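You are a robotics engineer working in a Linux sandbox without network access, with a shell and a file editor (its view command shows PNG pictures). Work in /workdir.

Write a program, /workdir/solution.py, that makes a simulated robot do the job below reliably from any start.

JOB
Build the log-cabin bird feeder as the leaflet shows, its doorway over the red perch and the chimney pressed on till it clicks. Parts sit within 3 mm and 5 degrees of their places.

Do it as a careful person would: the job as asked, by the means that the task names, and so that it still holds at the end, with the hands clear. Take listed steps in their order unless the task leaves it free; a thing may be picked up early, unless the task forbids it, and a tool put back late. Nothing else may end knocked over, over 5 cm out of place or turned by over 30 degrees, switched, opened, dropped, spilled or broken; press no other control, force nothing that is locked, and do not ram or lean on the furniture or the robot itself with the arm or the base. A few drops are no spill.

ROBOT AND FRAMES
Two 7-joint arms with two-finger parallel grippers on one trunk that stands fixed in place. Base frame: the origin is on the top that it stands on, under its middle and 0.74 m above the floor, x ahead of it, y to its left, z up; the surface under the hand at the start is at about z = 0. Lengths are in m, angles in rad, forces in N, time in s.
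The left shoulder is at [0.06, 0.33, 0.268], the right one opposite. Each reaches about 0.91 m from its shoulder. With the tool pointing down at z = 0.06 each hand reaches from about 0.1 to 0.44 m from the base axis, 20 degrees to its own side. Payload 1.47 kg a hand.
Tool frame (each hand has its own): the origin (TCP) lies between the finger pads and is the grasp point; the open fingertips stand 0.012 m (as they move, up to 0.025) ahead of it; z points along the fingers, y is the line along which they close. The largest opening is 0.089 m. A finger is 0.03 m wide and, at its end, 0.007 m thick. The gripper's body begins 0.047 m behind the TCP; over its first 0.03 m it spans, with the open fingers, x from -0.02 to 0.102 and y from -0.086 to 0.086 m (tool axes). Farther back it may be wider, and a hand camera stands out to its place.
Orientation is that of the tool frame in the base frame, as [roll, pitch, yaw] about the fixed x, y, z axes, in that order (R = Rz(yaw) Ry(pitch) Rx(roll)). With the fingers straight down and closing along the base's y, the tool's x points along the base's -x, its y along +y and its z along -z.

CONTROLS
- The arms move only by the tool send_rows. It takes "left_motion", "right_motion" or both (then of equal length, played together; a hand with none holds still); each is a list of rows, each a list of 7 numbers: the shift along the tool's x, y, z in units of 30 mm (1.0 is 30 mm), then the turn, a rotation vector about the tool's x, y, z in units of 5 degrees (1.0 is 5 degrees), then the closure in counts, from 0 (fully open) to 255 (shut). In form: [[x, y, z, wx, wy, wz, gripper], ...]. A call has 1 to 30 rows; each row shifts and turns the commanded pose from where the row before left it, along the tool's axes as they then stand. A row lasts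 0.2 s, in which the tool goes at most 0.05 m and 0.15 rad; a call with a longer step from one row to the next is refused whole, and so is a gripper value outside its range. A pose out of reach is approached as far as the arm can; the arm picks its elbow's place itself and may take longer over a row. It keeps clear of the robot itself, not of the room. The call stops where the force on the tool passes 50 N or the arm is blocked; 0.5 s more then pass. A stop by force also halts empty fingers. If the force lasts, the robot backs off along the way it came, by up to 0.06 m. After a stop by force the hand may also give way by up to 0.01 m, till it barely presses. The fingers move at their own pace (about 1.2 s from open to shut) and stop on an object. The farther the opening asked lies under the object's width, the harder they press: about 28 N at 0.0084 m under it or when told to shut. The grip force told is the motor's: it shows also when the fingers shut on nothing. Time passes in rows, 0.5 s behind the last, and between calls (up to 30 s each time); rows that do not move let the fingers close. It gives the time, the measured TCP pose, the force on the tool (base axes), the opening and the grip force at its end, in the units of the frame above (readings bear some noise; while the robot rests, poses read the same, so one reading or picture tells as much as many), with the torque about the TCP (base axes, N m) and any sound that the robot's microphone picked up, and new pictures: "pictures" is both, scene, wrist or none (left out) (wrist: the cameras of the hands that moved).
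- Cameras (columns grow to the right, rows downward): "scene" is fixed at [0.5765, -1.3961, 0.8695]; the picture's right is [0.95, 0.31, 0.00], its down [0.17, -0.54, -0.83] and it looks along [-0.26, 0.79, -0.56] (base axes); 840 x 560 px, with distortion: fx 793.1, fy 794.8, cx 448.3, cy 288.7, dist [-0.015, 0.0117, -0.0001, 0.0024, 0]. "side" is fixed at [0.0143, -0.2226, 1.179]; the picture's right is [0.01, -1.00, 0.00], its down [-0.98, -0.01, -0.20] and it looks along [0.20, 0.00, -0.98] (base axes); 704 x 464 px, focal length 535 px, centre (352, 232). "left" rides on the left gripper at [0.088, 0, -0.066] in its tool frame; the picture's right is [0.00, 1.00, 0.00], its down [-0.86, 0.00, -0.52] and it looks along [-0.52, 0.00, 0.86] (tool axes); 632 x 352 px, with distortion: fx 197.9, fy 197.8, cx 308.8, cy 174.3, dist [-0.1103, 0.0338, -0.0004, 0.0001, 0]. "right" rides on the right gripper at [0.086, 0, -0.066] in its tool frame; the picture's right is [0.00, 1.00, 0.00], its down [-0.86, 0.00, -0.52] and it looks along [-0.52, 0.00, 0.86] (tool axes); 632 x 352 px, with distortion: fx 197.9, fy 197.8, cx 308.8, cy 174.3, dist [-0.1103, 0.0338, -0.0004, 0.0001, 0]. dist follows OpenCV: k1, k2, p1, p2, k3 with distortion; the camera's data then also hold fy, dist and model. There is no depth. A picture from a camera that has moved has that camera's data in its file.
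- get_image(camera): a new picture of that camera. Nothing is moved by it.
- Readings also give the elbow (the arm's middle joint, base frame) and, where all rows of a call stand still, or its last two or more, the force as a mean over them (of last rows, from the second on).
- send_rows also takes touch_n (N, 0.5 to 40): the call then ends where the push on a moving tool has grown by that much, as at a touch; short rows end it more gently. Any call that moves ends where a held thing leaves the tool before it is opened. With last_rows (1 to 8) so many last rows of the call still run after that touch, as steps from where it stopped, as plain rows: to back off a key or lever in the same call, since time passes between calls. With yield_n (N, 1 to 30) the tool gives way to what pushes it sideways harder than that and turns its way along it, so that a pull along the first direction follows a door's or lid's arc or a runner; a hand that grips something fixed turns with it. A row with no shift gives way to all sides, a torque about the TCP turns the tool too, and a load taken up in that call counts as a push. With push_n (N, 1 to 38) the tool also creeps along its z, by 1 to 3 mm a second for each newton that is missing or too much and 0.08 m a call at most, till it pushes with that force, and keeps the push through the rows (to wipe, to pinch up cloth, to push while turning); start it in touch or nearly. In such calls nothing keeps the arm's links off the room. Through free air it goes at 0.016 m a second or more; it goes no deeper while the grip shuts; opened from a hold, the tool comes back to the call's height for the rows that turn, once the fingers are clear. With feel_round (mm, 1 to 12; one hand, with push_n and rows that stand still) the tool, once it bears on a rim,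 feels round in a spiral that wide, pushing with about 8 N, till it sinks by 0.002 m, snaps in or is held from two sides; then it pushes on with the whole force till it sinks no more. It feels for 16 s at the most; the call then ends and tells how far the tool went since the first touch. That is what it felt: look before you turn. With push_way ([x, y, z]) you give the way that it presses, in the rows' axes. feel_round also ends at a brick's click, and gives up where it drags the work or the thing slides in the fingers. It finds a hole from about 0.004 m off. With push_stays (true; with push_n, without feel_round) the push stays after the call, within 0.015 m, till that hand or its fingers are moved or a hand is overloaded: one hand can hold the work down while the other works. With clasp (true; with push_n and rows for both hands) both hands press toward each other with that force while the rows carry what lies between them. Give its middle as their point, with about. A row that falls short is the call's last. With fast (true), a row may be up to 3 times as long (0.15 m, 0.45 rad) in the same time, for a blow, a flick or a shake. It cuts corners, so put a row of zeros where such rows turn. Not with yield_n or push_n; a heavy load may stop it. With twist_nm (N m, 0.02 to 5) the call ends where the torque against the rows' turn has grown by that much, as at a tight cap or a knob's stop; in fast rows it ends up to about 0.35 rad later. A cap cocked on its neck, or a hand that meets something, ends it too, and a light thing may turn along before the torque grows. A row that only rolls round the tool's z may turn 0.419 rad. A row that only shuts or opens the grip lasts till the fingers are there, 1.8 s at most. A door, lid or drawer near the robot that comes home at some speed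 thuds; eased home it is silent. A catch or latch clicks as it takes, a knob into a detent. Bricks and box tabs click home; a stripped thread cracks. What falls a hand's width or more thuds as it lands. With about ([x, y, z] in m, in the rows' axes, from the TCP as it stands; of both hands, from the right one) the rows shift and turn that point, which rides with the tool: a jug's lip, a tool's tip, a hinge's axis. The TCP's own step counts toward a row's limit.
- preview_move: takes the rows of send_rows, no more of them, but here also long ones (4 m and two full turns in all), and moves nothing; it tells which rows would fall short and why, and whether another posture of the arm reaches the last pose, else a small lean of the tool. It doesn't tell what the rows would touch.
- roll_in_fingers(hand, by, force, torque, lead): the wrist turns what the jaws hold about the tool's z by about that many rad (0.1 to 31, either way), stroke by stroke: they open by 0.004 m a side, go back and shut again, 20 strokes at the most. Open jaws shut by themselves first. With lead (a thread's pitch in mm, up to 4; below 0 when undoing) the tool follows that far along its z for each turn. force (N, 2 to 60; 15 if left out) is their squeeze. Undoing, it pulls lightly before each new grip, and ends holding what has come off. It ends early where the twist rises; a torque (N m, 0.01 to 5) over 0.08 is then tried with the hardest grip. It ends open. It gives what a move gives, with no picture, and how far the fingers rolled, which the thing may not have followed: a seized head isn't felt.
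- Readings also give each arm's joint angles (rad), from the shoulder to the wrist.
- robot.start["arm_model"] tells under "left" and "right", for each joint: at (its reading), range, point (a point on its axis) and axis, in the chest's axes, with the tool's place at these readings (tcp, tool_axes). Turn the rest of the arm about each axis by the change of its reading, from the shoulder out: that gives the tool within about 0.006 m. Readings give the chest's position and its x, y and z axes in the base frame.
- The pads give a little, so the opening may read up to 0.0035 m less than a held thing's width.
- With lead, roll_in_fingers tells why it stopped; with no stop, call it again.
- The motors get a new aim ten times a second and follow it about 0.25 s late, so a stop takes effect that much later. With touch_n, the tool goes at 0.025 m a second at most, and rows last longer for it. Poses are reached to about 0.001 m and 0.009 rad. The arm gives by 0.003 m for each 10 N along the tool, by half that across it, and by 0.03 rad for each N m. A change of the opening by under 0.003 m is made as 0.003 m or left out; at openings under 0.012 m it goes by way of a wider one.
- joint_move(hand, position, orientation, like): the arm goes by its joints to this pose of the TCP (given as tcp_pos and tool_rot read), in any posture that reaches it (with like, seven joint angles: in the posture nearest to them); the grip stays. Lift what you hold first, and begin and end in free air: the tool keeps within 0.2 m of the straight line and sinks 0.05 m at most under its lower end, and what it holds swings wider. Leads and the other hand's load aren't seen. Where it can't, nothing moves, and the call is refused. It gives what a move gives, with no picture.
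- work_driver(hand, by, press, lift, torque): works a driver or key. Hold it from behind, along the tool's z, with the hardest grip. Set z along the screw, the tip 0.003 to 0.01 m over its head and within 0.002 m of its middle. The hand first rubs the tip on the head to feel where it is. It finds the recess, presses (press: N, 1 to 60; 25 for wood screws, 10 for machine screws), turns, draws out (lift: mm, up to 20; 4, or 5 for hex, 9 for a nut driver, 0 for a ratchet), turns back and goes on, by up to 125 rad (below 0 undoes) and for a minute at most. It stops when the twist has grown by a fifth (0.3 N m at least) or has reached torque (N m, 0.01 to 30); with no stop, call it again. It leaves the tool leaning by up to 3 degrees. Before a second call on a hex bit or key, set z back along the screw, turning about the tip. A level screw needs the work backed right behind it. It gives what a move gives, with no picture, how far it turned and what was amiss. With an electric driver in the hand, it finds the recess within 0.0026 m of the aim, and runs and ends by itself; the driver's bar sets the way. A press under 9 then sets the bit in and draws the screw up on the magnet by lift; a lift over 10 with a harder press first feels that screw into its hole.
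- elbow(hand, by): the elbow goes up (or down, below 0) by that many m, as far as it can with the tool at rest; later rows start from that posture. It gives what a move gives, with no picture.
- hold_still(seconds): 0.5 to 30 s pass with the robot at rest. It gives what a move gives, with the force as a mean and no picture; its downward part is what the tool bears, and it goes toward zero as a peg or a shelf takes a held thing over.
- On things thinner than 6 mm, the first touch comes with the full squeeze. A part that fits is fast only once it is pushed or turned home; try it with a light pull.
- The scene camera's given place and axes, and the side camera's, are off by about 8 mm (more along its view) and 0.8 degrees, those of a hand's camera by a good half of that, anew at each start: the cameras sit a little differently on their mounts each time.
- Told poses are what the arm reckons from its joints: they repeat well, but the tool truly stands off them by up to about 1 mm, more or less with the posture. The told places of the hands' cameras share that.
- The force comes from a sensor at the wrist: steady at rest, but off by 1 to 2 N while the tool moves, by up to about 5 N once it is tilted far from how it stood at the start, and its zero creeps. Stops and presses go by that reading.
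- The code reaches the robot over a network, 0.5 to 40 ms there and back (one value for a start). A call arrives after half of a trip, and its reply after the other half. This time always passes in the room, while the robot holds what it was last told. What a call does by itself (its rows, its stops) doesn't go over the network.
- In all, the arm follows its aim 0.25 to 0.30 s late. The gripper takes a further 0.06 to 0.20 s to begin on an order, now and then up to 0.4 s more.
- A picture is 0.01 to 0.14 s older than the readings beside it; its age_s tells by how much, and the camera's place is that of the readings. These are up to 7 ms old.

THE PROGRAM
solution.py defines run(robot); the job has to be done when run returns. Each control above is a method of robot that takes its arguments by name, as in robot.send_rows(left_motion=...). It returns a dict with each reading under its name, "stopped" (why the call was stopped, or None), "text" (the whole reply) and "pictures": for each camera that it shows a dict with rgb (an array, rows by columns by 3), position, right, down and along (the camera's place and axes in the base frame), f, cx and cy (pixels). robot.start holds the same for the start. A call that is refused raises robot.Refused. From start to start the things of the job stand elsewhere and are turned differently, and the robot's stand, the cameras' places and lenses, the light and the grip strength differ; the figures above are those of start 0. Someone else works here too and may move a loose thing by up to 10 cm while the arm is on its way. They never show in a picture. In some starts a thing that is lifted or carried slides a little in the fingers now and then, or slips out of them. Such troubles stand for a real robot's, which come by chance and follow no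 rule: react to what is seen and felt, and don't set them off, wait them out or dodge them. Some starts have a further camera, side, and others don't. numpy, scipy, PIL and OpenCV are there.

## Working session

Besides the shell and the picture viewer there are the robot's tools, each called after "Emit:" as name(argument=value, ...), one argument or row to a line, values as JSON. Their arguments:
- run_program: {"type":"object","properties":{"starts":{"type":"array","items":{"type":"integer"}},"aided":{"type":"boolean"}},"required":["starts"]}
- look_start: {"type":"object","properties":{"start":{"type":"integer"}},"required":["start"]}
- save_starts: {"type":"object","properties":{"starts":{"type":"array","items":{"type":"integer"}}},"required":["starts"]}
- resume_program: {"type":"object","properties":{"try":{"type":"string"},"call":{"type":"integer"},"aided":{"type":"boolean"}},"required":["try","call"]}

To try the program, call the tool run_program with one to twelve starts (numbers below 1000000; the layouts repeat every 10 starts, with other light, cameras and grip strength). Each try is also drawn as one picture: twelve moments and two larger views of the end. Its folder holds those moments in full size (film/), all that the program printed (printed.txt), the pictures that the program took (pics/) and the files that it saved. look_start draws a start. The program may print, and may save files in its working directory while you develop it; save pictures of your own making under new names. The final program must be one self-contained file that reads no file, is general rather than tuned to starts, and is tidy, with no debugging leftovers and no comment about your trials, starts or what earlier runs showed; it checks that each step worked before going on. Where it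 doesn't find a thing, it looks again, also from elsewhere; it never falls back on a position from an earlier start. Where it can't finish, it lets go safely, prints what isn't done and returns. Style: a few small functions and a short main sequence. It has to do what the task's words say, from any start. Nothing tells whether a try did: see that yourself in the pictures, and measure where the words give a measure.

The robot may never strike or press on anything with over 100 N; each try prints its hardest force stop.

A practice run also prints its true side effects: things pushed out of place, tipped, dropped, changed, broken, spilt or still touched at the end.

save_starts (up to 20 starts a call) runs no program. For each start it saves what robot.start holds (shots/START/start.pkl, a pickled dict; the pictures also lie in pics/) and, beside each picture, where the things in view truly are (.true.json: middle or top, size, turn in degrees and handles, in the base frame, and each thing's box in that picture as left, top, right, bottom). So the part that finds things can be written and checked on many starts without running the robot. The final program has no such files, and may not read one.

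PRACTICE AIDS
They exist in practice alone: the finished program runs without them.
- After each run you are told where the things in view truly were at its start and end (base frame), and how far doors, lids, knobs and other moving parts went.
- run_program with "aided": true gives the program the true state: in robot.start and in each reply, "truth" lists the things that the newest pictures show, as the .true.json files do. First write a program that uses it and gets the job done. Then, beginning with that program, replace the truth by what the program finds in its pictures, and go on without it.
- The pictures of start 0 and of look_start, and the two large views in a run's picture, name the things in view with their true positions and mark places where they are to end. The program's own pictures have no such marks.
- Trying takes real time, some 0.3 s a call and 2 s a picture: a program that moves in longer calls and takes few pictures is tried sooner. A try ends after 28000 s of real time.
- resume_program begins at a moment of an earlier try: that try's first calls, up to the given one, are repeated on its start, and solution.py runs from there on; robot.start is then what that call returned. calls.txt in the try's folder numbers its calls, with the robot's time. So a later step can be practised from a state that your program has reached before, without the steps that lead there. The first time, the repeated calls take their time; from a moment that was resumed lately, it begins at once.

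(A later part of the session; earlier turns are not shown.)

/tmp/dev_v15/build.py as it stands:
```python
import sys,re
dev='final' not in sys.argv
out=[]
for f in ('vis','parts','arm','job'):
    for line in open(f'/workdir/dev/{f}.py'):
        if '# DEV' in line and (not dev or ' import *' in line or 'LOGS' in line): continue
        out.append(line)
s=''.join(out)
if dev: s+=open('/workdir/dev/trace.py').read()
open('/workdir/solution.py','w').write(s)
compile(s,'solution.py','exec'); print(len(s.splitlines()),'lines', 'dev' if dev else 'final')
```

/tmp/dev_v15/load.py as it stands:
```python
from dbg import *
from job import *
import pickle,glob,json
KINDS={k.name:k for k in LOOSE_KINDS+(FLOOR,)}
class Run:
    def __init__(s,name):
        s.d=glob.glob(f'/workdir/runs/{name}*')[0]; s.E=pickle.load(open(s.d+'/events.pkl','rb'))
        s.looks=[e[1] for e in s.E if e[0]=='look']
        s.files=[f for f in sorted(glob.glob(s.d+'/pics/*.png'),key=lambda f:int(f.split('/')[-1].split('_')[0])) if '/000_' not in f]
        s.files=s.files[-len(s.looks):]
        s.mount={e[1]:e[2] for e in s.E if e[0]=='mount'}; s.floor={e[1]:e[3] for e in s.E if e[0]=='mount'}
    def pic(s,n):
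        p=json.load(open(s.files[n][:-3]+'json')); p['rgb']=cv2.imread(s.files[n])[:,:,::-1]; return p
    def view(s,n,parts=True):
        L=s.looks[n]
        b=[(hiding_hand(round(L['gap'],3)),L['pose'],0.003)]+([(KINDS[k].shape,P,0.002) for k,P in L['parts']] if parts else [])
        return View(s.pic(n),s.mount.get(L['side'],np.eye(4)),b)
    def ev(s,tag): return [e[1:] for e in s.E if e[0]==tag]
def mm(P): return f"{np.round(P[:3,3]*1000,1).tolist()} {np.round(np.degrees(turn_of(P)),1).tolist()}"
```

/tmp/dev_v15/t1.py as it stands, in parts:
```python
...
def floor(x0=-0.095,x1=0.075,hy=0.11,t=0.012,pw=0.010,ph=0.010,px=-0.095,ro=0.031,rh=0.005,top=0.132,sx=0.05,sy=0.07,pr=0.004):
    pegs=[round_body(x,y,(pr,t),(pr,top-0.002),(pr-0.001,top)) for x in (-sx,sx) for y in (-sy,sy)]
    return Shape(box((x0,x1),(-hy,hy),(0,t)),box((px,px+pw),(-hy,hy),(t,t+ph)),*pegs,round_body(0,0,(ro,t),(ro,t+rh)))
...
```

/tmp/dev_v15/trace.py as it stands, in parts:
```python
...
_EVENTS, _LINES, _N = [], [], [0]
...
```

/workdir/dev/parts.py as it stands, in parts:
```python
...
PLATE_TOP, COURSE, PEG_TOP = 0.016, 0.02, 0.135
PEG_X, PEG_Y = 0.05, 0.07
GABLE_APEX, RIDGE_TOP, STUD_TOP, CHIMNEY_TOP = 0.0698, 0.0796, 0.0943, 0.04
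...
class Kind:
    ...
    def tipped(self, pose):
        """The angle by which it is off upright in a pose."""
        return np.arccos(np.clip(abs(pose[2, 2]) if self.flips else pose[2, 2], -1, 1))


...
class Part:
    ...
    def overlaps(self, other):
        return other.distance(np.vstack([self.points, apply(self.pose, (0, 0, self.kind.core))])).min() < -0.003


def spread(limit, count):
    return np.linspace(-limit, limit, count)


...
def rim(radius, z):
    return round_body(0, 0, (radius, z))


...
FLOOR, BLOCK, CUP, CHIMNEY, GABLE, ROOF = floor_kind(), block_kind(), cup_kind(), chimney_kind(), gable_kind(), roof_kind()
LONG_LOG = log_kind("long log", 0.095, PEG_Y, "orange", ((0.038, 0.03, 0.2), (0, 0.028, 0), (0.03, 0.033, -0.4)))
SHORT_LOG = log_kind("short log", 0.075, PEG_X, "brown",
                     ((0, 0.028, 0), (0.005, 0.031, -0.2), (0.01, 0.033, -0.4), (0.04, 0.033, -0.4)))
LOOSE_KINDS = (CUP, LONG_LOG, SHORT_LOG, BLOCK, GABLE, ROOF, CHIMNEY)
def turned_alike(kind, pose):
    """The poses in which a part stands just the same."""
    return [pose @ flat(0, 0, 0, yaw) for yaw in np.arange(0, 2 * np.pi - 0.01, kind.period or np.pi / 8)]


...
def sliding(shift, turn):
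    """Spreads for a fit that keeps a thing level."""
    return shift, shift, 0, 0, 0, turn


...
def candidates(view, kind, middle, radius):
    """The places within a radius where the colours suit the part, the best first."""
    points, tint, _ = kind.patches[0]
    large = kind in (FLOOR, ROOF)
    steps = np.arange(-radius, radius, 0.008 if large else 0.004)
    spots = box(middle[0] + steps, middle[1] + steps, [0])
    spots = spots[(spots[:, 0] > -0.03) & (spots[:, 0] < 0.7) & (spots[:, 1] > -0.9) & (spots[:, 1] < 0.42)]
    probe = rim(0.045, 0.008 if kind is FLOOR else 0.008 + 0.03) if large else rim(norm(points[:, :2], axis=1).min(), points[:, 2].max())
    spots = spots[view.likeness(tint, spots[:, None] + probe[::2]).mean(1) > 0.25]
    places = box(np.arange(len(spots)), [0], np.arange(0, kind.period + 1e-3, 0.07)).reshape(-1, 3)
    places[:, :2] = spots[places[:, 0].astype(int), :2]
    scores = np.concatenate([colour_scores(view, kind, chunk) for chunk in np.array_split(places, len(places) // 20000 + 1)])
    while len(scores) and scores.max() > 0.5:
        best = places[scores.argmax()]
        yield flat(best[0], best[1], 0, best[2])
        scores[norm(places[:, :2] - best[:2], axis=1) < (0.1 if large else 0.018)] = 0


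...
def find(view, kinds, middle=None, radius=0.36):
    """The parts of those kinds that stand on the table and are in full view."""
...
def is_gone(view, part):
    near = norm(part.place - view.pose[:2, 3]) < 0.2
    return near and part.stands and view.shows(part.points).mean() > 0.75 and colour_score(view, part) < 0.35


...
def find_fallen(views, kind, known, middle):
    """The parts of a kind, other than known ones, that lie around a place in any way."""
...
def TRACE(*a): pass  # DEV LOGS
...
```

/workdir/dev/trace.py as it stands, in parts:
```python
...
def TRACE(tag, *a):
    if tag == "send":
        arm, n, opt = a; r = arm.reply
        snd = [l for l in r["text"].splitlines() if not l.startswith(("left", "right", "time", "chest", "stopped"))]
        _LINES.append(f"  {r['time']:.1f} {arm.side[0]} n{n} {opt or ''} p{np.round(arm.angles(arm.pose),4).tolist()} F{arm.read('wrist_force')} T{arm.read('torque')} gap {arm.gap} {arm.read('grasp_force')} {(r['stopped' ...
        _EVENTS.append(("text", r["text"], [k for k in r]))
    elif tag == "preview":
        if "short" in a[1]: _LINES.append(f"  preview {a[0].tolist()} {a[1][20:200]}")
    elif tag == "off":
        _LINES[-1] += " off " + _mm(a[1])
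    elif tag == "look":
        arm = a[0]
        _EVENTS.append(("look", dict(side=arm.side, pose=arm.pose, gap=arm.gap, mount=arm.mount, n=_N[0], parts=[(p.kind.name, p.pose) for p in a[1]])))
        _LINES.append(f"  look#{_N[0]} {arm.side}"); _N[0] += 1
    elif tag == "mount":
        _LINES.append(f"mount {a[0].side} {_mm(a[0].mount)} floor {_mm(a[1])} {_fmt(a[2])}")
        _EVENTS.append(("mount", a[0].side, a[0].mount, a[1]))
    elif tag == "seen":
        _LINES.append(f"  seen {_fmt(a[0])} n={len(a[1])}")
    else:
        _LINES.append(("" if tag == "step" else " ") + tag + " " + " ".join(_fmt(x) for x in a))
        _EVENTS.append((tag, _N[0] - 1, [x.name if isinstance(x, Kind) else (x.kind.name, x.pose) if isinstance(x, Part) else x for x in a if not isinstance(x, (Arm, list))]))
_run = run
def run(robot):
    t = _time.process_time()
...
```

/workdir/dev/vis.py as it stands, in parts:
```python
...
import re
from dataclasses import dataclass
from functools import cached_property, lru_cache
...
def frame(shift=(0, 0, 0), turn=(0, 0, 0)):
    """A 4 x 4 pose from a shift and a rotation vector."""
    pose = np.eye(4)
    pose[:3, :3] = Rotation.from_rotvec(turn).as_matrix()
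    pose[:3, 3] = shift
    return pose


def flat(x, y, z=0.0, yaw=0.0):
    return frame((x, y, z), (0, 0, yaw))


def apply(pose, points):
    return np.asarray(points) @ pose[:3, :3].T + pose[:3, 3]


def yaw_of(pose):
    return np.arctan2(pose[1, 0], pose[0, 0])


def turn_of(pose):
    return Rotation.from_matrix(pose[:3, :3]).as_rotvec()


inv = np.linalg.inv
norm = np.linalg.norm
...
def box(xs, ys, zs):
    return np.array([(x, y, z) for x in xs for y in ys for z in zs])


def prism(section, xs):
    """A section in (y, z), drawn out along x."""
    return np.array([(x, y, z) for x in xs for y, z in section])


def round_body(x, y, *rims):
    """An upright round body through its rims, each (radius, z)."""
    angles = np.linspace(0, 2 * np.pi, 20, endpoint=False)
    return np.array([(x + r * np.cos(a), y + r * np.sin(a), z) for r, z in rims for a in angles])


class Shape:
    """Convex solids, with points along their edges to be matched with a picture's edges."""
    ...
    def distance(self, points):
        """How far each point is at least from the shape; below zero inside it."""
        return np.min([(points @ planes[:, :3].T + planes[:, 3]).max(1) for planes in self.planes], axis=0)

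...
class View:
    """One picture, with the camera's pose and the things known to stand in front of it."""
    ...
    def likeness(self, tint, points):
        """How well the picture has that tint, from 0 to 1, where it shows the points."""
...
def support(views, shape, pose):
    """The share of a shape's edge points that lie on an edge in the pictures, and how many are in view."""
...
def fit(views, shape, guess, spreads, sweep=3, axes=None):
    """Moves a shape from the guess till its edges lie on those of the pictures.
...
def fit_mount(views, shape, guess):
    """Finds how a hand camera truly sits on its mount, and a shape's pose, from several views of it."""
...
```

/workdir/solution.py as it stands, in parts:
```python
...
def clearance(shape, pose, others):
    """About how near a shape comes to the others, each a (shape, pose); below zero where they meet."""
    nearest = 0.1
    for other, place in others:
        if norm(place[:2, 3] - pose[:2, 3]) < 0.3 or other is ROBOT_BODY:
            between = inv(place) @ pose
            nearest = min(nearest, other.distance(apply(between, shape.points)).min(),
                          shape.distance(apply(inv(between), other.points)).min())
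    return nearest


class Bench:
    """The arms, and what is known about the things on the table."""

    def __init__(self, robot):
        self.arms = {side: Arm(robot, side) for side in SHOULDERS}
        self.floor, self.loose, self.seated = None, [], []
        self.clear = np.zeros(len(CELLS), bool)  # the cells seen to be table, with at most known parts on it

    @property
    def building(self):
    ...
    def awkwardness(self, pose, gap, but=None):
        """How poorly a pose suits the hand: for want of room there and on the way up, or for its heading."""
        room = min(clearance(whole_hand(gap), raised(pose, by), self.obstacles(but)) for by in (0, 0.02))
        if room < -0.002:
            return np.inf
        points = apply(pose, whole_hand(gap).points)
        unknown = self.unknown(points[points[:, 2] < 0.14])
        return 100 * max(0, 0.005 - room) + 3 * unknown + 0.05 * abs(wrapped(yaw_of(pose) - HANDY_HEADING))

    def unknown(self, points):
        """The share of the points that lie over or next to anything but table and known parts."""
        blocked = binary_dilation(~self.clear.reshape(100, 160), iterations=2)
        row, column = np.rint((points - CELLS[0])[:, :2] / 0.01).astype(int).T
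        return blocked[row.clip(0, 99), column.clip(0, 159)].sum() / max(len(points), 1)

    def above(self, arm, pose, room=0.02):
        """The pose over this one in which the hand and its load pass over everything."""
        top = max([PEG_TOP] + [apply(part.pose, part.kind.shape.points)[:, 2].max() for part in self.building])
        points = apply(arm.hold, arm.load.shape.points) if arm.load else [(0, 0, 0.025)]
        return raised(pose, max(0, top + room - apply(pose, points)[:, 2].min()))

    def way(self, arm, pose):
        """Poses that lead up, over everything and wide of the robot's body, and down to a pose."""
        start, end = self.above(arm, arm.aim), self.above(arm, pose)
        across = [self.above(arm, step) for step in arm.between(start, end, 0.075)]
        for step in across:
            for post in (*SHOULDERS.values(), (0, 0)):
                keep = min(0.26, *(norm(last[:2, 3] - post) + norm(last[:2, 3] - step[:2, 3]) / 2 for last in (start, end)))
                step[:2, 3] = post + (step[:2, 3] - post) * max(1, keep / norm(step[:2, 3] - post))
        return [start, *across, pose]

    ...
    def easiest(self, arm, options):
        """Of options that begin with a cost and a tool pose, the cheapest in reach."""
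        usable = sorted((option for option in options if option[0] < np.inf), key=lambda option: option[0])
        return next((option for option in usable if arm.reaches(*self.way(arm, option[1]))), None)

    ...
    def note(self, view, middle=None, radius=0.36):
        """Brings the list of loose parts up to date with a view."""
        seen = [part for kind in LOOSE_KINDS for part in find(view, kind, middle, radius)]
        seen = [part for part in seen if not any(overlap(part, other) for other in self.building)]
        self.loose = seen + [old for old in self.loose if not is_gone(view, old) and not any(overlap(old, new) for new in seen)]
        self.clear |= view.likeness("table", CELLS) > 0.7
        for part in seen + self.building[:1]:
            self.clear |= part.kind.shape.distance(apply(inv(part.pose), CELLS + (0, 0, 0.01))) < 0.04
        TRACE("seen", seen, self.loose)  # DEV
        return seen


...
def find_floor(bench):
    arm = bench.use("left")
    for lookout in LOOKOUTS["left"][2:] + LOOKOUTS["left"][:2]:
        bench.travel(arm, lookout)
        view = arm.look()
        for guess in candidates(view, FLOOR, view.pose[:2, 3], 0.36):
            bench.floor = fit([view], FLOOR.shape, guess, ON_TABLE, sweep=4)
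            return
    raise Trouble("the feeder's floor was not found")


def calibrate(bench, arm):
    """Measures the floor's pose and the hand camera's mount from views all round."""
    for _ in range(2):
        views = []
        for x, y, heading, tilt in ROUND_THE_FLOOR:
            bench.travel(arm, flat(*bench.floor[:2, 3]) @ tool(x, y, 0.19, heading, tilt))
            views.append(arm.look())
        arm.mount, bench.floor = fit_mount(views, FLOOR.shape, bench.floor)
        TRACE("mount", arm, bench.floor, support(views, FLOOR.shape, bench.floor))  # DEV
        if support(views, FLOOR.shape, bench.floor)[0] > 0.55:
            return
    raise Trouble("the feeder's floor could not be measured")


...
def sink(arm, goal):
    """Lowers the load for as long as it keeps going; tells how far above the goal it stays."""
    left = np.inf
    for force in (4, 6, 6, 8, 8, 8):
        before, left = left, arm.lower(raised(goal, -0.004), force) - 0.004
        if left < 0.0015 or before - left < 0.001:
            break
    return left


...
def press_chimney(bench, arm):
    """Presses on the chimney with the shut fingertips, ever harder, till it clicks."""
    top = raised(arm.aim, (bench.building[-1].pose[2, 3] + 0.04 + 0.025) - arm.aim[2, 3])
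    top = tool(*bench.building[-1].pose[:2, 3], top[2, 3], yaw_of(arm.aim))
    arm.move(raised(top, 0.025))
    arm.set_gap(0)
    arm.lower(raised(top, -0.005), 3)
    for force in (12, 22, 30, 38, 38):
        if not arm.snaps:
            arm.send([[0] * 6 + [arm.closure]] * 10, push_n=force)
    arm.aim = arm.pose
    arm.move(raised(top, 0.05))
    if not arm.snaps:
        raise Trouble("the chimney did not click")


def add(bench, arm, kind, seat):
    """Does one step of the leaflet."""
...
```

```bash
cd /workdir/dev; python3 - <<'EOF'
p='parts.py'; s=open(p).read()
s=s.replace("    probe = rim(0.045, 0.008 if kind is FLOOR else 0.008 + 0.03) if large else rim(norm(points[:, :2], axis=1).min(), points[:, 2].max())\n","    probe = rim(norm(points[:, :2], axis=1).min(), points[:, 2].max())\n")
open(p,'w').write(s)
EOF
cat > arm.py <<'EOF'
from parts import *  # DEV


# ---------------------------------------------------------------- the arms

OPEN = 0.0888
SHOULDERS = {"left": (0.06, 0.33), "right": (0.06, -0.33)}


class Trouble(Exception):
    """Something that keeps the job from being finished."""


class Dropped(Exception):
    """The load has left the fingers."""


def tool(x, y, z, heading, tilt=0.0, lean=0.0):
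    """A tool pose with the fingers down and the camera side toward heading, raised by tilt."""
    return frame((x, y, z), Rotation.from_euler("ZYX", (heading, -tilt, np.pi + lean)).as_rotvec())


def raised(pose, by):
    return flat(0, 0, by) @ pose


def wrapped(angle):
    return (angle + np.pi) % (2 * np.pi) - np.pi


def fingertip(gap):
    """How far the fingertips stand ahead of the TCP."""
    return 0.055 * np.cos(np.arcsin((gap / 2 - 0.009) / 0.055)) - 0.03


def gripper(gap):
    """The fingers, their links and the body, as solids in the tool's frame."""
    inner, tip = gap / 2, fingertip(gap)
    finger = ((inner, tip), (inner + 0.007, tip), (inner + 0.013, tip - 0.013), (inner + 0.013, tip - 0.04), (inner, tip - 0.04))
    links = ((inner, tip - 0.04), (inner + 0.016, tip - 0.035), (inner + 0.049, tip - 0.062), (0.05, -0.075), (0.014, -0.055))
    jaws = [prism([(side * y, z) for y, z in section], (-0.016, 0.016)) for section in (finger, links) for side in (-1, 1)]
    return *jaws, np.vstack([box((-0.024, 0.024), (-0.04, 0.04), [-0.047]), box((-0.033, 0.033), (-0.05, 0.05), (-0.09, -0.2))])


@lru_cache
def hiding_hand(millimetres):
    """What the hand's own camera can't see through, at that opening."""
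    return Shape(*gripper(millimetres / 1000), spacing=1)


@lru_cache
def whole_hand(millimetres):
    """The hand with its camera and wrist, at that opening."""
    side = ((0.073, -0.074), (0.102, -0.06), (0.11, -0.08), (0.085, -0.09))
    camera = np.array([(x, y, z) for x, z in side for y in (-0.022, 0.022)])
    plug, wrist = box((-0.051, -0.03), (-0.016, 0.016), (-0.113, -0.079)), box((-0.05, 0.05), (-0.05, 0.05), (-0.3, -0.16))
    return Shape(*gripper(millimetres / 1000), camera, plug, wrist, spacing=0.006)


def hand(gap):
    return whole_hand(round(1000 * min(gap, OPEN)))


class Arm:
    def __init__(self, robot, side):
        self.robot, self.side, self.reply = robot, side, robot.start
        self.shoulder = np.array(SHOULDERS[side])
        self.aim, self.closure, self.mount = self.pose, 0, np.eye(4)
        self.heard_snap = False
        self.load, self.width = None, 0.0  # the part in the hand, posed in the tool's frame, and its width there

    def read(self, name):
        return self.reply[f"{self.side}_{name}"]

    @property
    def pose(self):
        return frame(self.read("tcp_pos"), Rotation.from_euler("xyz", self.read("tool_rot")).as_rotvec())

    @property
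    def gap(self):
        return self.read("finger_gap")

    def angles(self, pose):
        """The arguments of tool() for a pose, with the heading that winds the wrist least."""
        outward = np.arctan2(*(pose[:2, 3] - self.shoulder)[::-1])
        heading = outward + wrapped(yaw_of(pose) - outward)
        return np.array([*pose[:3, 3], heading, np.arcsin(pose[2, 0]), np.arctan2(-pose[2, 1], -pose[2, 2])])

    def between(self, start, end, step):
        """Poses at most a step apart along the straight way, the last one at its end."""
        a, b = self.angles(start), self.angles(end)
        count = int(max(norm((b - a)[:3]), np.abs(b - a)[3:].sum() / 3) / step) + 1
        return [tool(*values) for values in np.linspace(a, b, count + 1)[1:]]

    def rows(self, poses, step):
        way = [self.aim]
        for pose in poses:
            way += self.between(way[-1], pose, step)
        moves = [inv(a) @ b for a, b in zip(way, way[1:])]
        return [[*map(float, move[:3, 3] / 0.03), *map(float, turn_of(move) / np.radians(5)), self.closure] for move in moves]

    def send(self, rows, **options):
        SABOTAGE(self, rows, options)  # DEV
        self.reply = self.robot.send_rows(**{f"{self.side}_motion": rows}, **options)
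        self.heard_snap |= bool(re.search("heard:.*(snap|click)", self.reply["text"]))
        TRACE("send", self, len(rows), options)  # DEV
        if self.load and (self.gap < self.width - 0.006 or "left the tool" in (self.reply["stopped"] or "")):
            self.aim, self.load = self.pose, None
            raise Dropped

    def move(self, *poses, step=0.04, **options):
        """Goes through the poses; tells whether it got to the last one."""
        rows = self.rows(poses, step)
        for first in range(0, len(rows), 30):
            self.send(rows[first:first + 30], **options)
            if self.reply["stopped"]:
                self.aim = self.pose
                return False
        off = inv(poses[-1]) @ self.pose
        TRACE("off", self, off)  # DEV
        arrived = norm(off[:3, 3]) < 0.004 and norm(turn_of(off)) < 0.04
        self.aim = poses[-1] @ frame(0.4 * off[:3, 3], 0.4 * turn_of(off)) if arrived else self.pose
        return arrived

    def creep(self, pose, force=4):
        """Goes gently up or down to a pose; tells how far above it a touch ended that."""
        if not self.move(pose, step=0.005, touch_n=force):
            self.aim = raised(pose, self.pose[2, 3] - pose[2, 3])
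        return self.pose[2, 3] - pose[2, 3]

    def reaches(self, *poses):
        wrist = norm(apply(poses[-1], (0, 0, -0.247))[:2] - self.shoulder)
        winding = wrapped(yaw_of(poses[-1]) - np.arctan2(*(poses[-1][:2, 3] - self.shoulder)[::-1]))
        rows = self.rows(poses, 0.2)
        if wrist < 0.19 or abs(winding) > 2.8 or len(rows) > 30:
            return False
        verdict = self.robot.preview_move(**{f"{self.side}_motion": rows})["text"]
        TRACE("preview", self.angles(poses[-1]).round(3), verdict)  # DEV
        return "fall short" not in verdict

    def set_gap(self, gap):
        self.load = None
        self.closure = int(round(255 * (1 - min(gap, OPEN) / OPEN)))
        self.send([[0] * 6 + [self.closure]])

    def look(self, parts=()):
        """A picture from the hand's camera, in which the hand and these parts may hide things."""
        picture = self.robot.get_image(camera=self.side)["pictures"][self.side]
        blockers = [(hiding_hand(round(1000 * self.gap)), self.pose, 0.003)]
        TRACE("look", self, parts)  # DEV
        return View(picture, self.mount, blockers + [(part.kind.shape, part.pose, 0.002) for part in parts])
EOF
cat > job.py <<'EOF'
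from arm import *  # DEV


# ---------------------------------------------------------------- the bench

PARKED = {"left": tool(0.3, 0.2, 0.28, -np.pi / 2), "right": tool(0.2, -0.65, 0.28, -np.pi / 2)}
ROBOT_BODY = Shape(round_body(0, 0, (0.047, 0), (0.047, 0.07)), box((-0.1, 0.07), (-0.03, 0.03), (0.06, 0.11)),
                   *(round_body(x, y, (0.065, 0), (0.065, 0.3)) for x, y in SHOULDERS.values()), spacing=0.02)
CELLS = box(np.arange(-0.2, 0.8, 0.01), np.arange(-1.0, 0.6, 0.01), [0])
HANDY_HEADING = -0.4
GRASP_ROOM, RELEASE_ROOM = 0.012, 0.008


def clearance(shape, pose, others):
    """About how near a shape comes to the others, each a (shape, pose); below zero where they meet."""
    nearest = 0.1
    for other, place in others:
        if norm(place[:2, 3] - pose[:2, 3]) < 0.4 or other is ROBOT_BODY:
            between = inv(place) @ pose
            nearest = min(nearest, other.distance(apply(between, shape.points)).min(),
                          shape.distance(apply(inv(between), other.points)).min())
    return nearest


class Bench:
    """The arms, and what is known about the things on the table."""

    def __init__(self, robot):
        self.arms = {side: Arm(robot, side) for side in SHOULDERS}
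        self.floor, self.loose, self.seated = None, [], []  # seated parts are posed in the floor's frame
        self.lost = None                                    # where a part was last, if it has to be found again
        self.clear = np.zeros(len(CELLS), bool)             # the cells seen to be table, with at most known parts on it

    @property
    def building(self):
        if self.floor is None:
            return []
        return [Part(FLOOR, self.floor)] + [Part(part.kind, self.floor @ part.pose) for part in self.seated]

    def empty(self, seats):
        return [seat for seat in seats if not any(part.pose is seat for part in self.seated)]

    def spare(self, kind):
        return [part for part in self.loose if part.kind is kind]

    def obstacles(self):
        return [(ROBOT_BODY, np.eye(4))] + [(part.kind.shape, part.pose) for part in self.loose + self.building]

    def unknown(self, points):
        """The share of the points that lie over or next to anything but table and known parts."""
        blocked = binary_dilation(~self.clear.reshape(100, 160), iterations=2)
        row, column = np.rint((points - CELLS[0])[:, :2] / 0.01).astype(int).T
        return blocked[row.clip(0, 99), column.clip(0, 159)].sum() / max(len(points), 1)

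    def awkwardness(self, pose, gap):
        """How poorly a pose suits the hand: for want of room there and on the way up, or for its heading."""
        points = apply(pose, hand(gap).points)
        if points[:, 2].min() < 0:
            return np.inf
        room = min(clearance(hand(gap), raised(pose, by), self.obstacles()) for by in (0, 0.02))
        if room < -0.002:
            return np.inf
        unknown = self.unknown(points[points[:, 2] < 0.14])
        return 100 * max(0, 0.005 - room) + 3 * unknown + 0.05 * abs(wrapped(yaw_of(pose) - HANDY_HEADING))

    def above(self, arm, pose, room=0.02):
        """The pose over this one in which the hand and its load pass over everything."""
        top = max([PEG_TOP] + [part.points[:, 2].max() for part in self.building + self.loose])
        points = np.vstack([hand(arm.gap).points, arm.load.points]) if arm.load else hand(0.03).points
        return raised(pose, max(0, top + room - apply(pose, points)[:, 2].min()))

    def way(self, arm, pose):
        """Poses that lead up, over everything and wide of the robot's body, and down to a pose."""
        start, end = self.above(arm, arm.aim), self.above(arm, pose)
        across = [self.above(arm, step) for step in arm.between(start, end, 0.075)]
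        for step, post in product(across, (*SHOULDERS.values(), (0, 0))):
            keep = min(0.26, *(norm(last[:2, 3] - post) + norm(last[:2, 3] - step[:2, 3]) / 2 for last in (start, end)))
            step[:2, 3] = post + (step[:2, 3] - post) * max(1, keep / norm(step[:2, 3] - post))
        return [start, *across, pose]

    def travel(self, arm, pose):
        return arm.move(*self.way(arm, pose))

    def easiest(self, arm, options):
        """Of options that begin with a cost and a tool pose, the cheapest in reach."""
        usable = sorted((option for option in options if option[0] < np.inf), key=lambda option: option[0])
        return next((option for option in usable if arm.reaches(*self.way(arm, option[1]))), None)

    def park(self, but=None):
        for side, arm in self.arms.items():
            if side != but and norm(arm.pose[:3, 3] - PARKED[side][:3, 3]) > 0.01:
                self.travel(arm, PARKED[side])

    def use(self, side):
        self.park(but=side)
        return self.arms[side]

    def note(self, view, kinds=LOOSE_KINDS, middle=None, radius=0.36):
        """Brings the list of loose parts up to date with a view."""
        fixed = self.building + [part for part in self.loose if not part.stands]
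        seen = [part for part in find(view, kinds, middle, radius) if not any(part.overlaps(other) for other in fixed)]
        self.loose = seen + [old for old in self.loose if not is_gone(view, old) and not any(old.overlaps(new) for new in seen)]
        self.clear |= view.likeness("table", CELLS) > 0.7
        for part in seen + self.building[:1]:
            self.clear |= part.distance(CELLS + (0, 0, 0.01)) < 0.04
        TRACE("seen", seen, self.loose)  # DEV


# ---------------------------------------------------------------- looking

LOOKOUTS = {
    "left": [tool(x, y, 0.28, -np.pi / 2, 0.3) for x, y in ((0.27, 0.2), (0.27, 0.05), (0.3, -0.15), (0.38, 0.25), (0.2, -0.05))],
    "right": [tool(x, y, 0.28, -np.pi / 2, 0.2) for x, y in ((0.29, -0.62), (0.29, -0.47), (0.3, -0.25), (0.15, -0.65), (0.4, -0.68))],
}
ROUND_THE_FLOOR = [tool(x, y, 0.19, heading, tilt) for x, y, heading, tilt in (
    (-0.04, -0.035, -np.pi / 2, 0.2), (0.05, -0.035, -np.pi / 2, 0.2), (0, -0.07, 0, 0), (0, 0.07, 0, 0), (0, 0.02, 1.27, 0.1))]
SEARCH_SPOTS = box((0.17, 0.42), np.arange(-0.75, 0.3, 0.25), [0])[:, :2]


def find_floor(bench):
    arm = bench.use("left")
    for lookout in LOOKOUTS["left"][2:] + LOOKOUTS["left"][:2]:
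        bench.travel(arm, lookout)
        view = arm.look()
        for guess in islice(candidates(view, FLOOR, view.pose[:2, 3], 0.36), 4):
            pose = fit([view], FLOOR.shape, guess, sliding(0.01, 0.1), sweep=4)
            TRACE("first", pose, support([view], FLOOR.shape, pose))  # DEV
            if support([view], FLOOR.shape, pose)[0] > 0.3:
                bench.floor = pose
                return
    raise Trouble("the feeder's floor was not found")


def calibrate(bench, arm):
    """Measures the floor's pose and the hand camera's mount from views all round."""
    for _ in range(2):
        views = []
        for pose in ROUND_THE_FLOOR:
            bench.travel(arm, flat(*bench.floor[:2, 3]) @ pose)
            views.append(arm.look())
        arm.mount, bench.floor = fit_mount(views, FLOOR.shape, bench.floor)
        TRACE("mount", arm, bench.floor, support(views, FLOOR.shape, bench.floor))  # DEV
        if support(views, FLOOR.shape, bench.floor)[0] > 0.55:
            return
    raise Trouble("the feeder's floor could not be measured")


def survey(bench, arm, needs):
    """Looks over the arm's side of the table till it knows of as many parts of each kind as it needs."""
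    for count, lookout in enumerate(LOOKOUTS[arm.side]):
        bench.travel(arm, lookout)
        bench.note(arm.look(bench.building))
        if count and all(len(bench.spare(kind)) >= needs.count(kind) for kind in needs):
            return


def measure_building(bench, views):
    """Follows the building, which stands loose and may have been shifted."""
    solids = [apply(part.pose, solid) for part in bench.seated for solid in part.kind.shape.solids]
    shape = Shape(*FLOOR.shape.solids, *solids, spacing=0.006)
    if support(views, shape, bench.floor)[1] < 100:
        return
    shifts = sorted(box(spread(0.09, 7), spread(0.09, 7), (-0.2, 0, 0.2)), key=lambda shift: norm(shift * (1, 1, 0.1)))
    for x, y, yaw in shifts:
        guess = bench.floor @ flat(x, y, 0, yaw)
        fits = fit(views, shape, guess, sliding(0.003, 0.02)), fit(views, shape, guess, sliding(0.02, 0.2), sweep=14)
        shares = [support(views, shape, pose)[0] + bonus for pose, bonus in zip(fits, (0.03, 0))]
        TRACE("floor", inv(bench.floor) @ fits[np.argmax(shares)], (max(shares), np.argmax(shares)))  # DEV
        if max(shares) > 0.5:
            bench.floor = fits[np.argmax(shares)]
            return
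    raise Trouble("the building can't be made out any more")


def measure_load(arm, view):
    """Measures how the load lies in the fingers, where it may have slid."""
    shape, guess = arm.load.kind.shape, arm.pose @ arm.load.pose
    still = fit([view], shape, guess, (0.001, 0.001, 0.0003, 0.005, 0.01, 0.01), sweep=0, axes=arm.pose)
    slid = fit([view], shape, guess, (0.006, 0.001, 0.005, 0.02, 0.08, 0.02), sweep=10, axes=arm.pose)
    TRACE("wide", arm.load.kind, inv(guess) @ slid, support([view], shape, slid))  # DEV
    TRACE("hold", arm.load.kind, inv(guess) @ still, support([view], shape, still), still)  # DEV
    pose = slid if support([view], shape, slid)[0] > support([view], shape, still)[0] + 0.15 else still
    if pose is slid: TRACE("SLID")  # DEV
    arm.load.pose = inv(arm.pose) @ pose
    view.blockers.append((shape, pose, 0.002))


def sits(bench, part, seat):
    """Whether a part, as seen, is in a seat."""
    place = bench.floor @ seat
    askew = abs(np.sin(yaw_of(part.pose) - yaw_of(place))) if part.kind.period else 0
    return norm(part.pose[:3, 3] - place[:3, 3]) < 0.004 and part.kind.tipped(part.pose) < 0.15 and askew < 0.06


def look_around(bench, arm, middle):
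    """Views of a place from the sides that the arm can get to."""
    outward, views = np.arctan2(*(middle - arm.shoulder)[::-1]), []
    for heading in outward + np.array((-2.3, -0.8, 0.8, 2.3)):
        poses = [flat(*middle, 0, heading) @ tool(shift, 0, 0.25, 0, tilt) for shift, tilt in ((0.05, 0), (0, 0.2), (0.1, -0.2))]
        pose = bench.easiest(arm, [(0, bench.above(arm, pose, 0.03)) for pose in poses])
        if pose and bench.travel(arm, pose[1]):
            views.append(arm.look())
    return views


def search(bench, arm, kind, seats):
    """Finds a part again however it lies: first around where it was last, then all over the table."""
    for middle in (bench.lost, *sorted(SEARCH_SPOTS, key=lambda spot: norm(spot - bench.lost))):
        views = look_around(bench, arm, middle)
        if len(views) < 2:
            continue
        if norm(middle - bench.floor[:2, 3]) < 0.25:
            measure_building(bench, views)
        for view in views:
            view.blockers += [(part.kind.shape, part.pose, 0.001) for part in bench.building]
            bench.note(view, [other for other in LOOSE_KINDS if other is not kind], middle, 0.2)
        for view in views:
            view.blockers += [(part.kind.shape, part.pose, 0.001) for part in bench.loose]
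        TRACE("search", kind, middle, len(views), bench)  # DEV
        found = find_fallen(views, kind, bench.building + bench.loose, middle)
        for part in found:
            TRACE("found", kind, part.pose, support(views, kind.shape, part.pose))  # DEV
            seat = next((seat for seat in bench.empty(seats) if sits(bench, part, seat)), None)
            if seat is None:
                bench.loose.append(part)
            else:
                bench.seated.append(Part(kind, seat))
        if found:
            break
    bench.lost = None
    if bench.empty(seats) and not bench.spare(kind):
        raise Trouble(f"no {kind.name} was found")


# ---------------------------------------------------------------- picking up

PINCH_TILTS = (0, -0.25, 0.25, -0.45, 0.5, 0.8, 1.1)
ATTITUDES = np.array([tool(0, 0, 0, 0, tilt, lean) for tilt in np.arange(-0.5, 1.11, 0.05) for lean in (0, -0.35, 0.35, -0.65, 0.65)])


def easiest_seat(bench, arm, load, width, seats):
    """The (cost, tool pose, seat, seat turned to suit) that is easiest to get to with a load; None if none is."""
    poses = [(bench.floor @ turned @ inv(load.pose), seat, turned) for seat in seats for turned in turned_alike(load.kind, seat)]
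    return bench.easiest(arm, [(bench.awkwardness(pose, width + RELEASE_ROOM), pose, *rest) for pose, *rest in poses])


def usual_grasp(bench, arm, kind, seats):
    """The (part, tool pose) for taking a standing part; one that also suits a seat, if there is any."""
    fallback = None
    for shift, height, tilt in kind.grasps:
        grasp = tool(shift, 0, height, 0, tilt)
        poses = [(turned @ grasp, part) for part in bench.spare(kind) for turned in turned_alike(kind, part.pose)]
        best = bench.easiest(arm, [(bench.awkwardness(pose, kind.width + GRASP_ROOM) + norm(part.place - bench.floor[:2, 3]), pose, part)
                                   for pose, part in poses])
        if best and easiest_seat(bench, arm, Part(kind, inv(grasp)), kind.width, seats):
            return best[2], best[1]
        fallback = fallback or (best and (best[2], best[1]))
    return fallback


def best_attitude(load, width):
    """The (cost, tool pose over the origin) that sets a load down most nearly upright and with the least fall."""
    points = np.vstack([hand(width + RELEASE_ROOM).points, load.points])
    heights = -(ATTITUDES[:, 2, :3] @ points.T).min(1)
    cores = ATTITUDES[:, 2, :3] @ apply(load.pose, (0, 0, load.kind.core)) + heights
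    costs = [load.kind.tipped(attitude @ load.pose) for attitude in ATTITUDES] + 40 * cores * (load.kind not in (GABLE, ROOF))
    return costs.min(), raised(ATTITUDES[costs.argmin()], heights[costs.argmin()])


def pinches(part):
    """The (tool pose, width) of each way to pinch a part across its length, or across its axis if it is round."""
    kind = part.kind
    axis = part.pose[:3, 0 if kind.period else 2]
    headings = np.arctan2(axis[1], axis[0]) + np.arange(0, 2 * np.pi, np.pi if abs(axis[2]) < 0.9 else np.pi / 8)
    shifts = spread(0.06, 7) if kind in (LONG_LOG, SHORT_LOG) else (0,)
    for shift, heading, tilt, depth in product(shifts, headings, PINCH_TILTS, (0.006, 0.001)):
        pose = tool(*apply(part.pose, (shift, 0, kind.core)), heading, tilt)
        x, y, z = apply(inv(pose), part.points).T
        between = y[(np.abs(x) < 0.016) & (z < depth)]
        width = np.ptp(between)
        if width < OPEN - GRASP_ROOM:
            yield pose @ frame((0.007 * np.sin(tilt), between.min() + width / 2, depth - fingertip(width))), width, \
                0.2 * abs(tilt) + 2 * abs(shift) - 30 * depth


def grip(bench, arm, part, pose, width):
    """Takes a part with the tool in that pose; tells whether the fingers then hold something of that width."""
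    TRACE("grip", part, arm.angles(pose).round(3), width)  # DEV
    bench.travel(arm, bench.above(arm, pose))
    arm.set_gap(width + GRASP_ROOM)
    arm.move(raised(pose, 0.07 if part.stands else 0.1))
    bench.loose.remove(part)
    if arm.creep(pose) < 0.003:
        arm.set_gap(0)
        if abs(arm.gap - width) < (0.0028 if part.stands else 0.008):
            spreads = sliding(0.003, 0.03) if part.stands else (0.003,) * 3 + (0.05,) * 3
            view = arm.look(bench.building)
            seen = fit([view], part.kind.shape, part.pose, spreads)
            TRACE("near", part.kind, inv(part.pose) @ seen, support([view], part.kind.shape, seen), seen)  # DEV
            arm.load, arm.width = Part(part.kind, inv(arm.pose) @ seen), arm.gap
            return True
        arm.set_gap(width + GRASP_ROOM)
    bench.lost = part.place
    return False


def take(bench, arm, kind, seats):
    """Tries to pick up a standing part, after a last look at it; tells whether it is in the hand."""
    choice = usual_grasp(bench, arm, kind, seats)
    if not choice:
        return rescue(bench, arm, bench.spare(kind)[0], seats)
    part, pose = choice
    TRACE("grasp", part, arm.angles(pose).round(3))  # DEV
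    bench.travel(arm, bench.above(arm, pose))
    bench.note(arm.look(bench.building), middle=part.place, radius=0.16)
    for now in bench.spare(kind):
        if norm(now.place - part.place) < 0.008:
            turn = np.arctan(np.tan(yaw_of(now.pose) - yaw_of(part.pose))) if kind.period else 0
            return grip(bench, arm, now, flat(*now.place, 0, turn) @ flat(*-part.place) @ pose, kind.width)
    return False


def rescue(bench, arm, part, seats):
    """Picks up a part that lies awkwardly and stands it up on the table; tells whether it is in the hand instead.

    A gable that lies flat can't be stood up there, so it is kept in the hand for its seat."""
    options = []
    for pose, width, cost in pinches(part):
        load = Part(part.kind, inv(pose) @ part.pose)
        options.append((cost + best_attitude(load, width)[0] + bench.awkwardness(pose, width + GRASP_ROOM), pose, width, load))
    direct = part.kind is GABLE and bench.easiest(arm, [
        option for option in options if option[0] < np.inf and option[2] > 0.06 and easiest_seat(bench, arm, option[3], option[2], seats)])
    best = direct or bench.easiest(arm, options)
    if not best:
        raise Trouble(f"the {part.kind.name} lies where it can't be picked up")
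    if not grip(bench, arm, part, *best[1:3]):
        return False
    arm.creep(raised(arm.aim, 0.03), 10)
    if not direct:
        set_down(bench, arm)
    return bool(direct)


# ---------------------------------------------------------------- putting down

NUDGES = [(reach * np.cos(way), reach * np.sin(way)) for reach in (0.0012, 0.0022) for way in np.radians((180, 0, 120, 300, 240, 60))]


def sink(arm, goal, forces=(4, 6, 6, 8, 8, 8)):
    """Lowers the load for as long as it keeps going; tells how far above the goal it stays."""
    left = np.inf
    for force in forces:
        before, left = left, arm.creep(raised(goal, -0.004), force) - 0.004
        if left < 0.0015 or before - left < 0.001:
            break
    return left


def work_in(arm, goal):
    """Lowers the load to the goal; tells whether it got there.

    Where it catches, it is tried a little to all sides; where it only drags on the pegs, it is pushed harder."""
    free = PEG_TOP - 0.01 - (goal @ arm.load.pose)[2, 3] if arm.load.kind is not CUP else 0
    left = sink(arm, goal)
    for nudge in NUDGES:
        if left < max(free, 0.003):
            break
        TRACE("nudge", np.array(nudge), left)  # DEV
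        beside = flat(*apply(flat(0, 0, 0, yaw_of(goal)), (*nudge, 0))) @ goal
        arm.move(raised(arm.aim, 0.003), raised(beside, left + 0.003))
        left = sink(arm, beside)
    if 0.003 <= left < free:
        TRACE("firm", left)  # DEV
        left = sink(arm, raised(arm.aim, goal[2, 3] - arm.aim[2, 3]), (12, 14, 16, 16))
    return left < 0.003


def release(bench, arm):
    """Lets go of the load and rises clear of it; a leaning hand first draws back from under it."""
    back = arm.aim @ frame((0, 0, -0.03 * (abs(arm.aim[2, 1]) > 0.2)))
    clear = raised(back, max(0.06, bench.above(arm, back)[2, 3] - back[2, 3]))
    arm.set_gap(arm.width + RELEASE_ROOM)
    arm.move(back, clear)


def put(bench, arm, seats):
    """Brings the load to one of the seats and lets go of it there; gives that seat, or None."""
    arm.move(bench.above(arm, arm.aim))
    choice = easiest_seat(bench, arm, arm.load, arm.width, seats)
    for _ in range(3 if choice else 0):
        _, _, seat, turned = choice
        if not bench.travel(arm, bench.above(arm, bench.floor @ turned @ inv(arm.load.pose))):
            break
        view = arm.look()
        measure_load(arm, view)
        measure_building(bench, [view])
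        goal = bench.floor @ turned @ inv(arm.load.pose)
        arm.move(raised(goal, max(0, bench.above(arm, goal, 0.006)[2, 3] - goal[2, 3])))
        if work_in(arm, goal):
            TRACE("seated", inv(bench.floor @ turned) @ arm.pose @ arm.load.pose)  # DEV
            release(bench, arm)
            return seat
        TRACE("miss", arm.pose[2, 3] - goal[2, 3])  # DEV
    return None


def set_down(bench, arm):
    """Sets the load down as upright as can be, on the nearest free piece of table where it is easy to take again."""
    arm.move(bench.above(arm, arm.aim))
    load, (_, attitude) = arm.load, best_attitude(arm.load, arm.width)
    spots = box(np.arange(0.1, 0.5, 0.02), np.arange(-0.8, 0.3, 0.02), yaw_of(arm.aim) + np.radians(np.arange(-135, 181, 45)))
    outward = norm(spots[:, :2] - arm.shoulder, axis=1)
    spots = spots[(outward > 0.27) & (outward < 0.55)]
    for x, y, heading in sorted(spots, key=lambda spot: norm((spot - (*arm.aim[:2, 3], yaw_of(arm.aim))) * (1, 1, 0.05))):
        goal = flat(x, y, 0, heading) @ attitude
        part = Part(load.kind, goal @ load.pose)
        if bench.unknown(part.points) == 0 and clearance(load.kind.shape, part.pose, bench.obstacles()) > 0.03 \
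                and bench.awkwardness(raised(goal, 0.001), arm.width + RELEASE_ROOM) < 0.3 and arm.reaches(*bench.way(arm, goal)):
            TRACE("setdown", load.kind, part.pose, arm.angles(goal).round(3))  # DEV
            bench.travel(arm, raised(goal, 0.06))
            sink(arm, goal, (3, 4))
            release(bench, arm)
            bench.lost = part.place
            return
    raise Trouble(f"there is no free spot for the {load.kind.name}")


def check_seat(bench, arm, kind, seat):
    """Makes sure by sight that the part has stayed in its seat."""
    view, place = arm.look(bench.building), bench.floor @ seat
    pose = fit([view], kind.shape, place, sliding(0.003, 0.03))
    TRACE("check", kind, inv(place) @ pose, support([view], kind.shape, pose))  # DEV
    if support([view], kind.shape, pose)[0] > 0.4 and sits(bench, Part(kind, pose), seat):
        bench.seated.append(Part(kind, seat))
        del view.blockers[1:]
        measure_building(bench, [view])
    else:
        bench.lost = place[:2, 3]


def press_chimney(bench, arm):
    """Presses on the chimney with the shut fingertips, ever harder, till it clicks."""
    top = tool(*apply(bench.building[-1].pose, (0, 0, CHIMNEY_TOP + fingertip(0))), HANDY_HEADING)
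    bench.travel(arm, raised(top, 0.025))
    arm.set_gap(0)
    arm.creep(raised(top, -0.005), 3)
    for force in (12, 22, 30, 38, 38):
        if not arm.heard_snap:
            arm.send([[0] * 6 + [arm.closure]] * 10, push_n=force)
    arm.aim = arm.pose
    arm.move(raised(top, 0.05))
    if not arm.heard_snap:
        raise Trouble("the chimney did not click")


# ---------------------------------------------------------------- the job

def along_x(course):
    return [flat(0, y, PLATE_TOP + course * COURSE) for y in (PEG_Y, -PEG_Y)]


def along_y(course, *xs):
    return [flat(x, 0, PLATE_TOP + course * COURSE, np.pi / 2) for x in xs]


ROOF_SEAT = 0.126
STEPS = (  # the leaflet's order: the part, the hand for it, and its seats in the floor's frame
    (CUP, "left", [flat(0, 0, PLATE_TOP)]),
    (LONG_LOG, "left", along_y(0, -PEG_X, PEG_X)),
    (SHORT_LOG, "right", along_x(1)),
    (BLOCK, "left", [flat(-PEG_X, 0) @ seat for seat in along_x(2)[::-1]]),
    (LONG_LOG, "left", along_y(2, PEG_X)),
    (SHORT_LOG, "right", along_x(3)),
    (LONG_LOG, "left", along_y(4, -PEG_X, PEG_X)),
    (GABLE, "right", along_x(5)),
    (ROOF, "right", [flat(0, 0, ROOF_SEAT, np.pi / 2)]),
    (CHIMNEY, "left", [flat(0, 0, ROOF_SEAT + RIDGE_TOP)]),
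)


def try_part(bench, arm, kind, seats):
    """Takes one part to a seat or, if it lies awkwardly, a step nearer to that."""
    fallen = [part for part in bench.spare(kind) if not part.stands]
    if rescue(bench, arm, fallen[0], seats) if fallen else take(bench, arm, kind, seats[:1]):
        seat = put(bench, arm, seats if fallen else seats[:1])
        if seat is None:
            set_down(bench, arm)
        else:
            check_seat(bench, arm, kind, seat)


def do_step(bench, arm, kind, seats):
    """Fills the seats of one step of the leaflet."""
    for _ in range(16):
        if bench.lost is None and not bench.spare(kind):
            survey(bench, arm, [kind])
            bench.lost = None if bench.spare(kind) else arm.pose[:2, 3]
        if bench.lost is not None:
            search(bench, arm, kind, seats)
        try:
            if bench.empty(seats):
                TRACE("step", kind, bench.empty(seats)[0])  # DEV
                try_part(bench, arm, kind, bench.empty(seats))
        except Dropped:
            TRACE("DROPPED")  # DEV
            bench.lost = arm.pose[:2, 3]
            arm.set_gap(arm.width + RELEASE_ROOM)
        if not bench.empty(seats):
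            return
    raise Trouble(f"the {kind.name} would not go into its place")


def build(bench):
    find_floor(bench)
    for side in ("left", "right"):
        calibrate(bench, bench.use(side))
        survey(bench, bench.arms[side], [kind for kind, hand_for_it, seats in STEPS for _ in seats if hand_for_it == side])
    for kind, side, seats in STEPS:
        do_step(bench, bench.use(side), kind, seats)
    press_chimney(bench, bench.arms["left"])


def let_go(bench):
    """Puts down whatever is still held: on a free spot or, failing that, gently on what lies below."""
    for arm in bench.arms.values():
        with suppress(Trouble, Dropped):
            if arm.load:
                set_down(bench, arm)
        with suppress(Dropped):
            if arm.load:
                arm.creep(raised(arm.aim, -arm.aim[2, 3]))
                release(bench, arm)


def run(robot):
    bench = Bench(robot)
    try:
        build(bench)
    except (Trouble, robot.Refused) as trouble:
        missing = [kind.name for kind, _, seats in STEPS for _ in bench.empty(seats)]
        print(f"Not done: {trouble}. Not in place: {', '.join(missing) or 'nothing'}. The chimney is not pressed home.")
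        let_go(bench)
    bench.park()
EOF
sed -i 's/^from dataclasses import dataclass/from contextlib import suppress\nfrom dataclasses import dataclass/' vis.py
python3 - <<'EOF'
p='/workdir/dev/trace.py'; s=open(p).read()
s=s.replace('''    elif tag == "seen":''','''    elif tag == "search":
        b = a[3]
        _LINES.append(f" search {a[0].name} {np.round(a[1],3).tolist()} views {a[2]}")
        _EVENTS.append(("search", _N[0], a[0].name, a[1], a[2], [(p.kind.name, p.pose) for p in b.building + b.loose]))
    elif tag == "seen":''')
s=s.replace("_run = run\n",'''_SAB = dict(p=0.0, kinds=None, most=3)
_STATE = dict(rng=None, load=None, left=None, count=0, done=set())
def SABOTAGE(arm, rows, options):
    st = _STATE
    if not arm.load or not _SAB["p"]: return
    if st["rng"] is None:
        st["rng"] = np.random.default_rng(int(abs(arm.robot.start["pictures"]["scene"]["rgb"].astype(int).sum())))
    if st["load"] is not arm.load:
        st["load"], st["left"] = arm.load, None
        key = sum(e[0] == "check" for e in _EVENTS)
        if key not in st["done"] and st["count"] < _SAB["most"] and (not _SAB["kinds"] or arm.load.kind.name in _SAB["kinds"]) and st["rng"].random() < _SAB["p"]:
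            st["left"] = int(st["rng"].integers(1, 22))
        st["done"].add(key)
    if st["left"] is None: return
    if st["left"] >= len(rows):
        st["left"] -= len(rows); return
    k, st["left"] = st["left"], None
    st["count"] += 1
    sent = [r[:6] + [r[6] if i < k else int(255 * (1 - (arm.width + 0.02) / OPEN))] for i, r in enumerate(rows[:k + 2])]
    arm.reply = arm.robot.send_rows(**{f"{arm.side}_motion": sent})
    TRACE("send", arm, len(sent), "SABOTAGE")
    arm.aim, arm.load = arm.pose, None
    raise Dropped
_run = run
''')
open(p,'w').write(s)
p='/workdir/dev/build.py'; s=open(p).read()
s=s.replace("if dev: s+=open('/workdir/dev/trace.py').read()","if dev: s+=open('/workdir/dev/trace.py').read()+''.join(f'_SAB.update({a})\\n' for a in sys.argv[1:])")
open(p,'w').write(s)
p='/workdir/dev/load.py'; s=open(p).read()
s=s.replace("hiding_hand(round(L['gap'],3))","hiding_hand(round(L['gap']*1000))")
open(p,'w').write(s)
EOF
python3 build.py; cd ..; python3 -c "
import solution" ; cd dev; python3 - <<'EOF'
from load import *
import time
r=Run('015_start20')
for n in (0,):
    v=r.view(n); v.pose=v.told
    for g in islice(candidates(v,FLOOR,v.pose[:2,3],0.36),4):
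        p=fit([v],FLOOR.shape,g,sliding(.01,.1),sweep=4); print(mm(p),support([v],FLOOR.shape,p))
for n in (6,7,13,14):
    t=time.time(); v=r.view(n); print(n,[(p.kind.name,p.place.round(3).tolist()) for p in find(v,LOOSE_KINDS)],time.time()-t)
EOF
```

```text
1321 lines dev
[306.6, -257.5, 0.0] [0.0, 0.0, -0.1] (np.float64(0.7676419965576592), 581)
[307.8, -143.4, 0.0] [0.0, 0.0, -1.2] (np.float64(0.24232081911262798), 586)
[306.4, -362.2, 0.0] [0.0, 0.0, -0.3] (np.float64(0.25307125307125306), 407)
6 [('long log', [0.272, 0.057]), ('door block', [0.257, 0.219]), ('long log', [0.273, -0.053]), ('long log', [0.25, 0.005]), ('long log', [0.27, 0.122]), ('chimney', [0.497, 0.169]), ('door block', [0.2, 0.206]), ('seed cup', [0.332, 0.216])] 1.3235142230987549
7 [('door block', [0.2, 0.206]), ('door block', [0.257, 0.218]), ('long log', [0.271, 0.122]), ('long log', [0.249, -0.109]), ('seed cup', [0.332, 0.216]), ('long log', [0.273, 0.057]), ('long log', [0.273, -0.051]), ('long log', [0.251, 0.004])] 1.245431900024414
13 [('short log', [0.245, -0.484]), ('short log', [0.159, -0.651]), ('short log', [0.234, -0.68]), ('gable', [0.459, -0.723]), ('short log', [0.166, -0.481]), ('gable', [0.382, -0.662]), ('roof', [0.378, -0.497])] 1.764683485031128
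14 [('gable', [0.381, -0.662]), ('short log', [0.166, -0.481]), ('short log', [0.244, -0.483]), ('roof', [0.378, -0.497])] 1.9414372444152832
```

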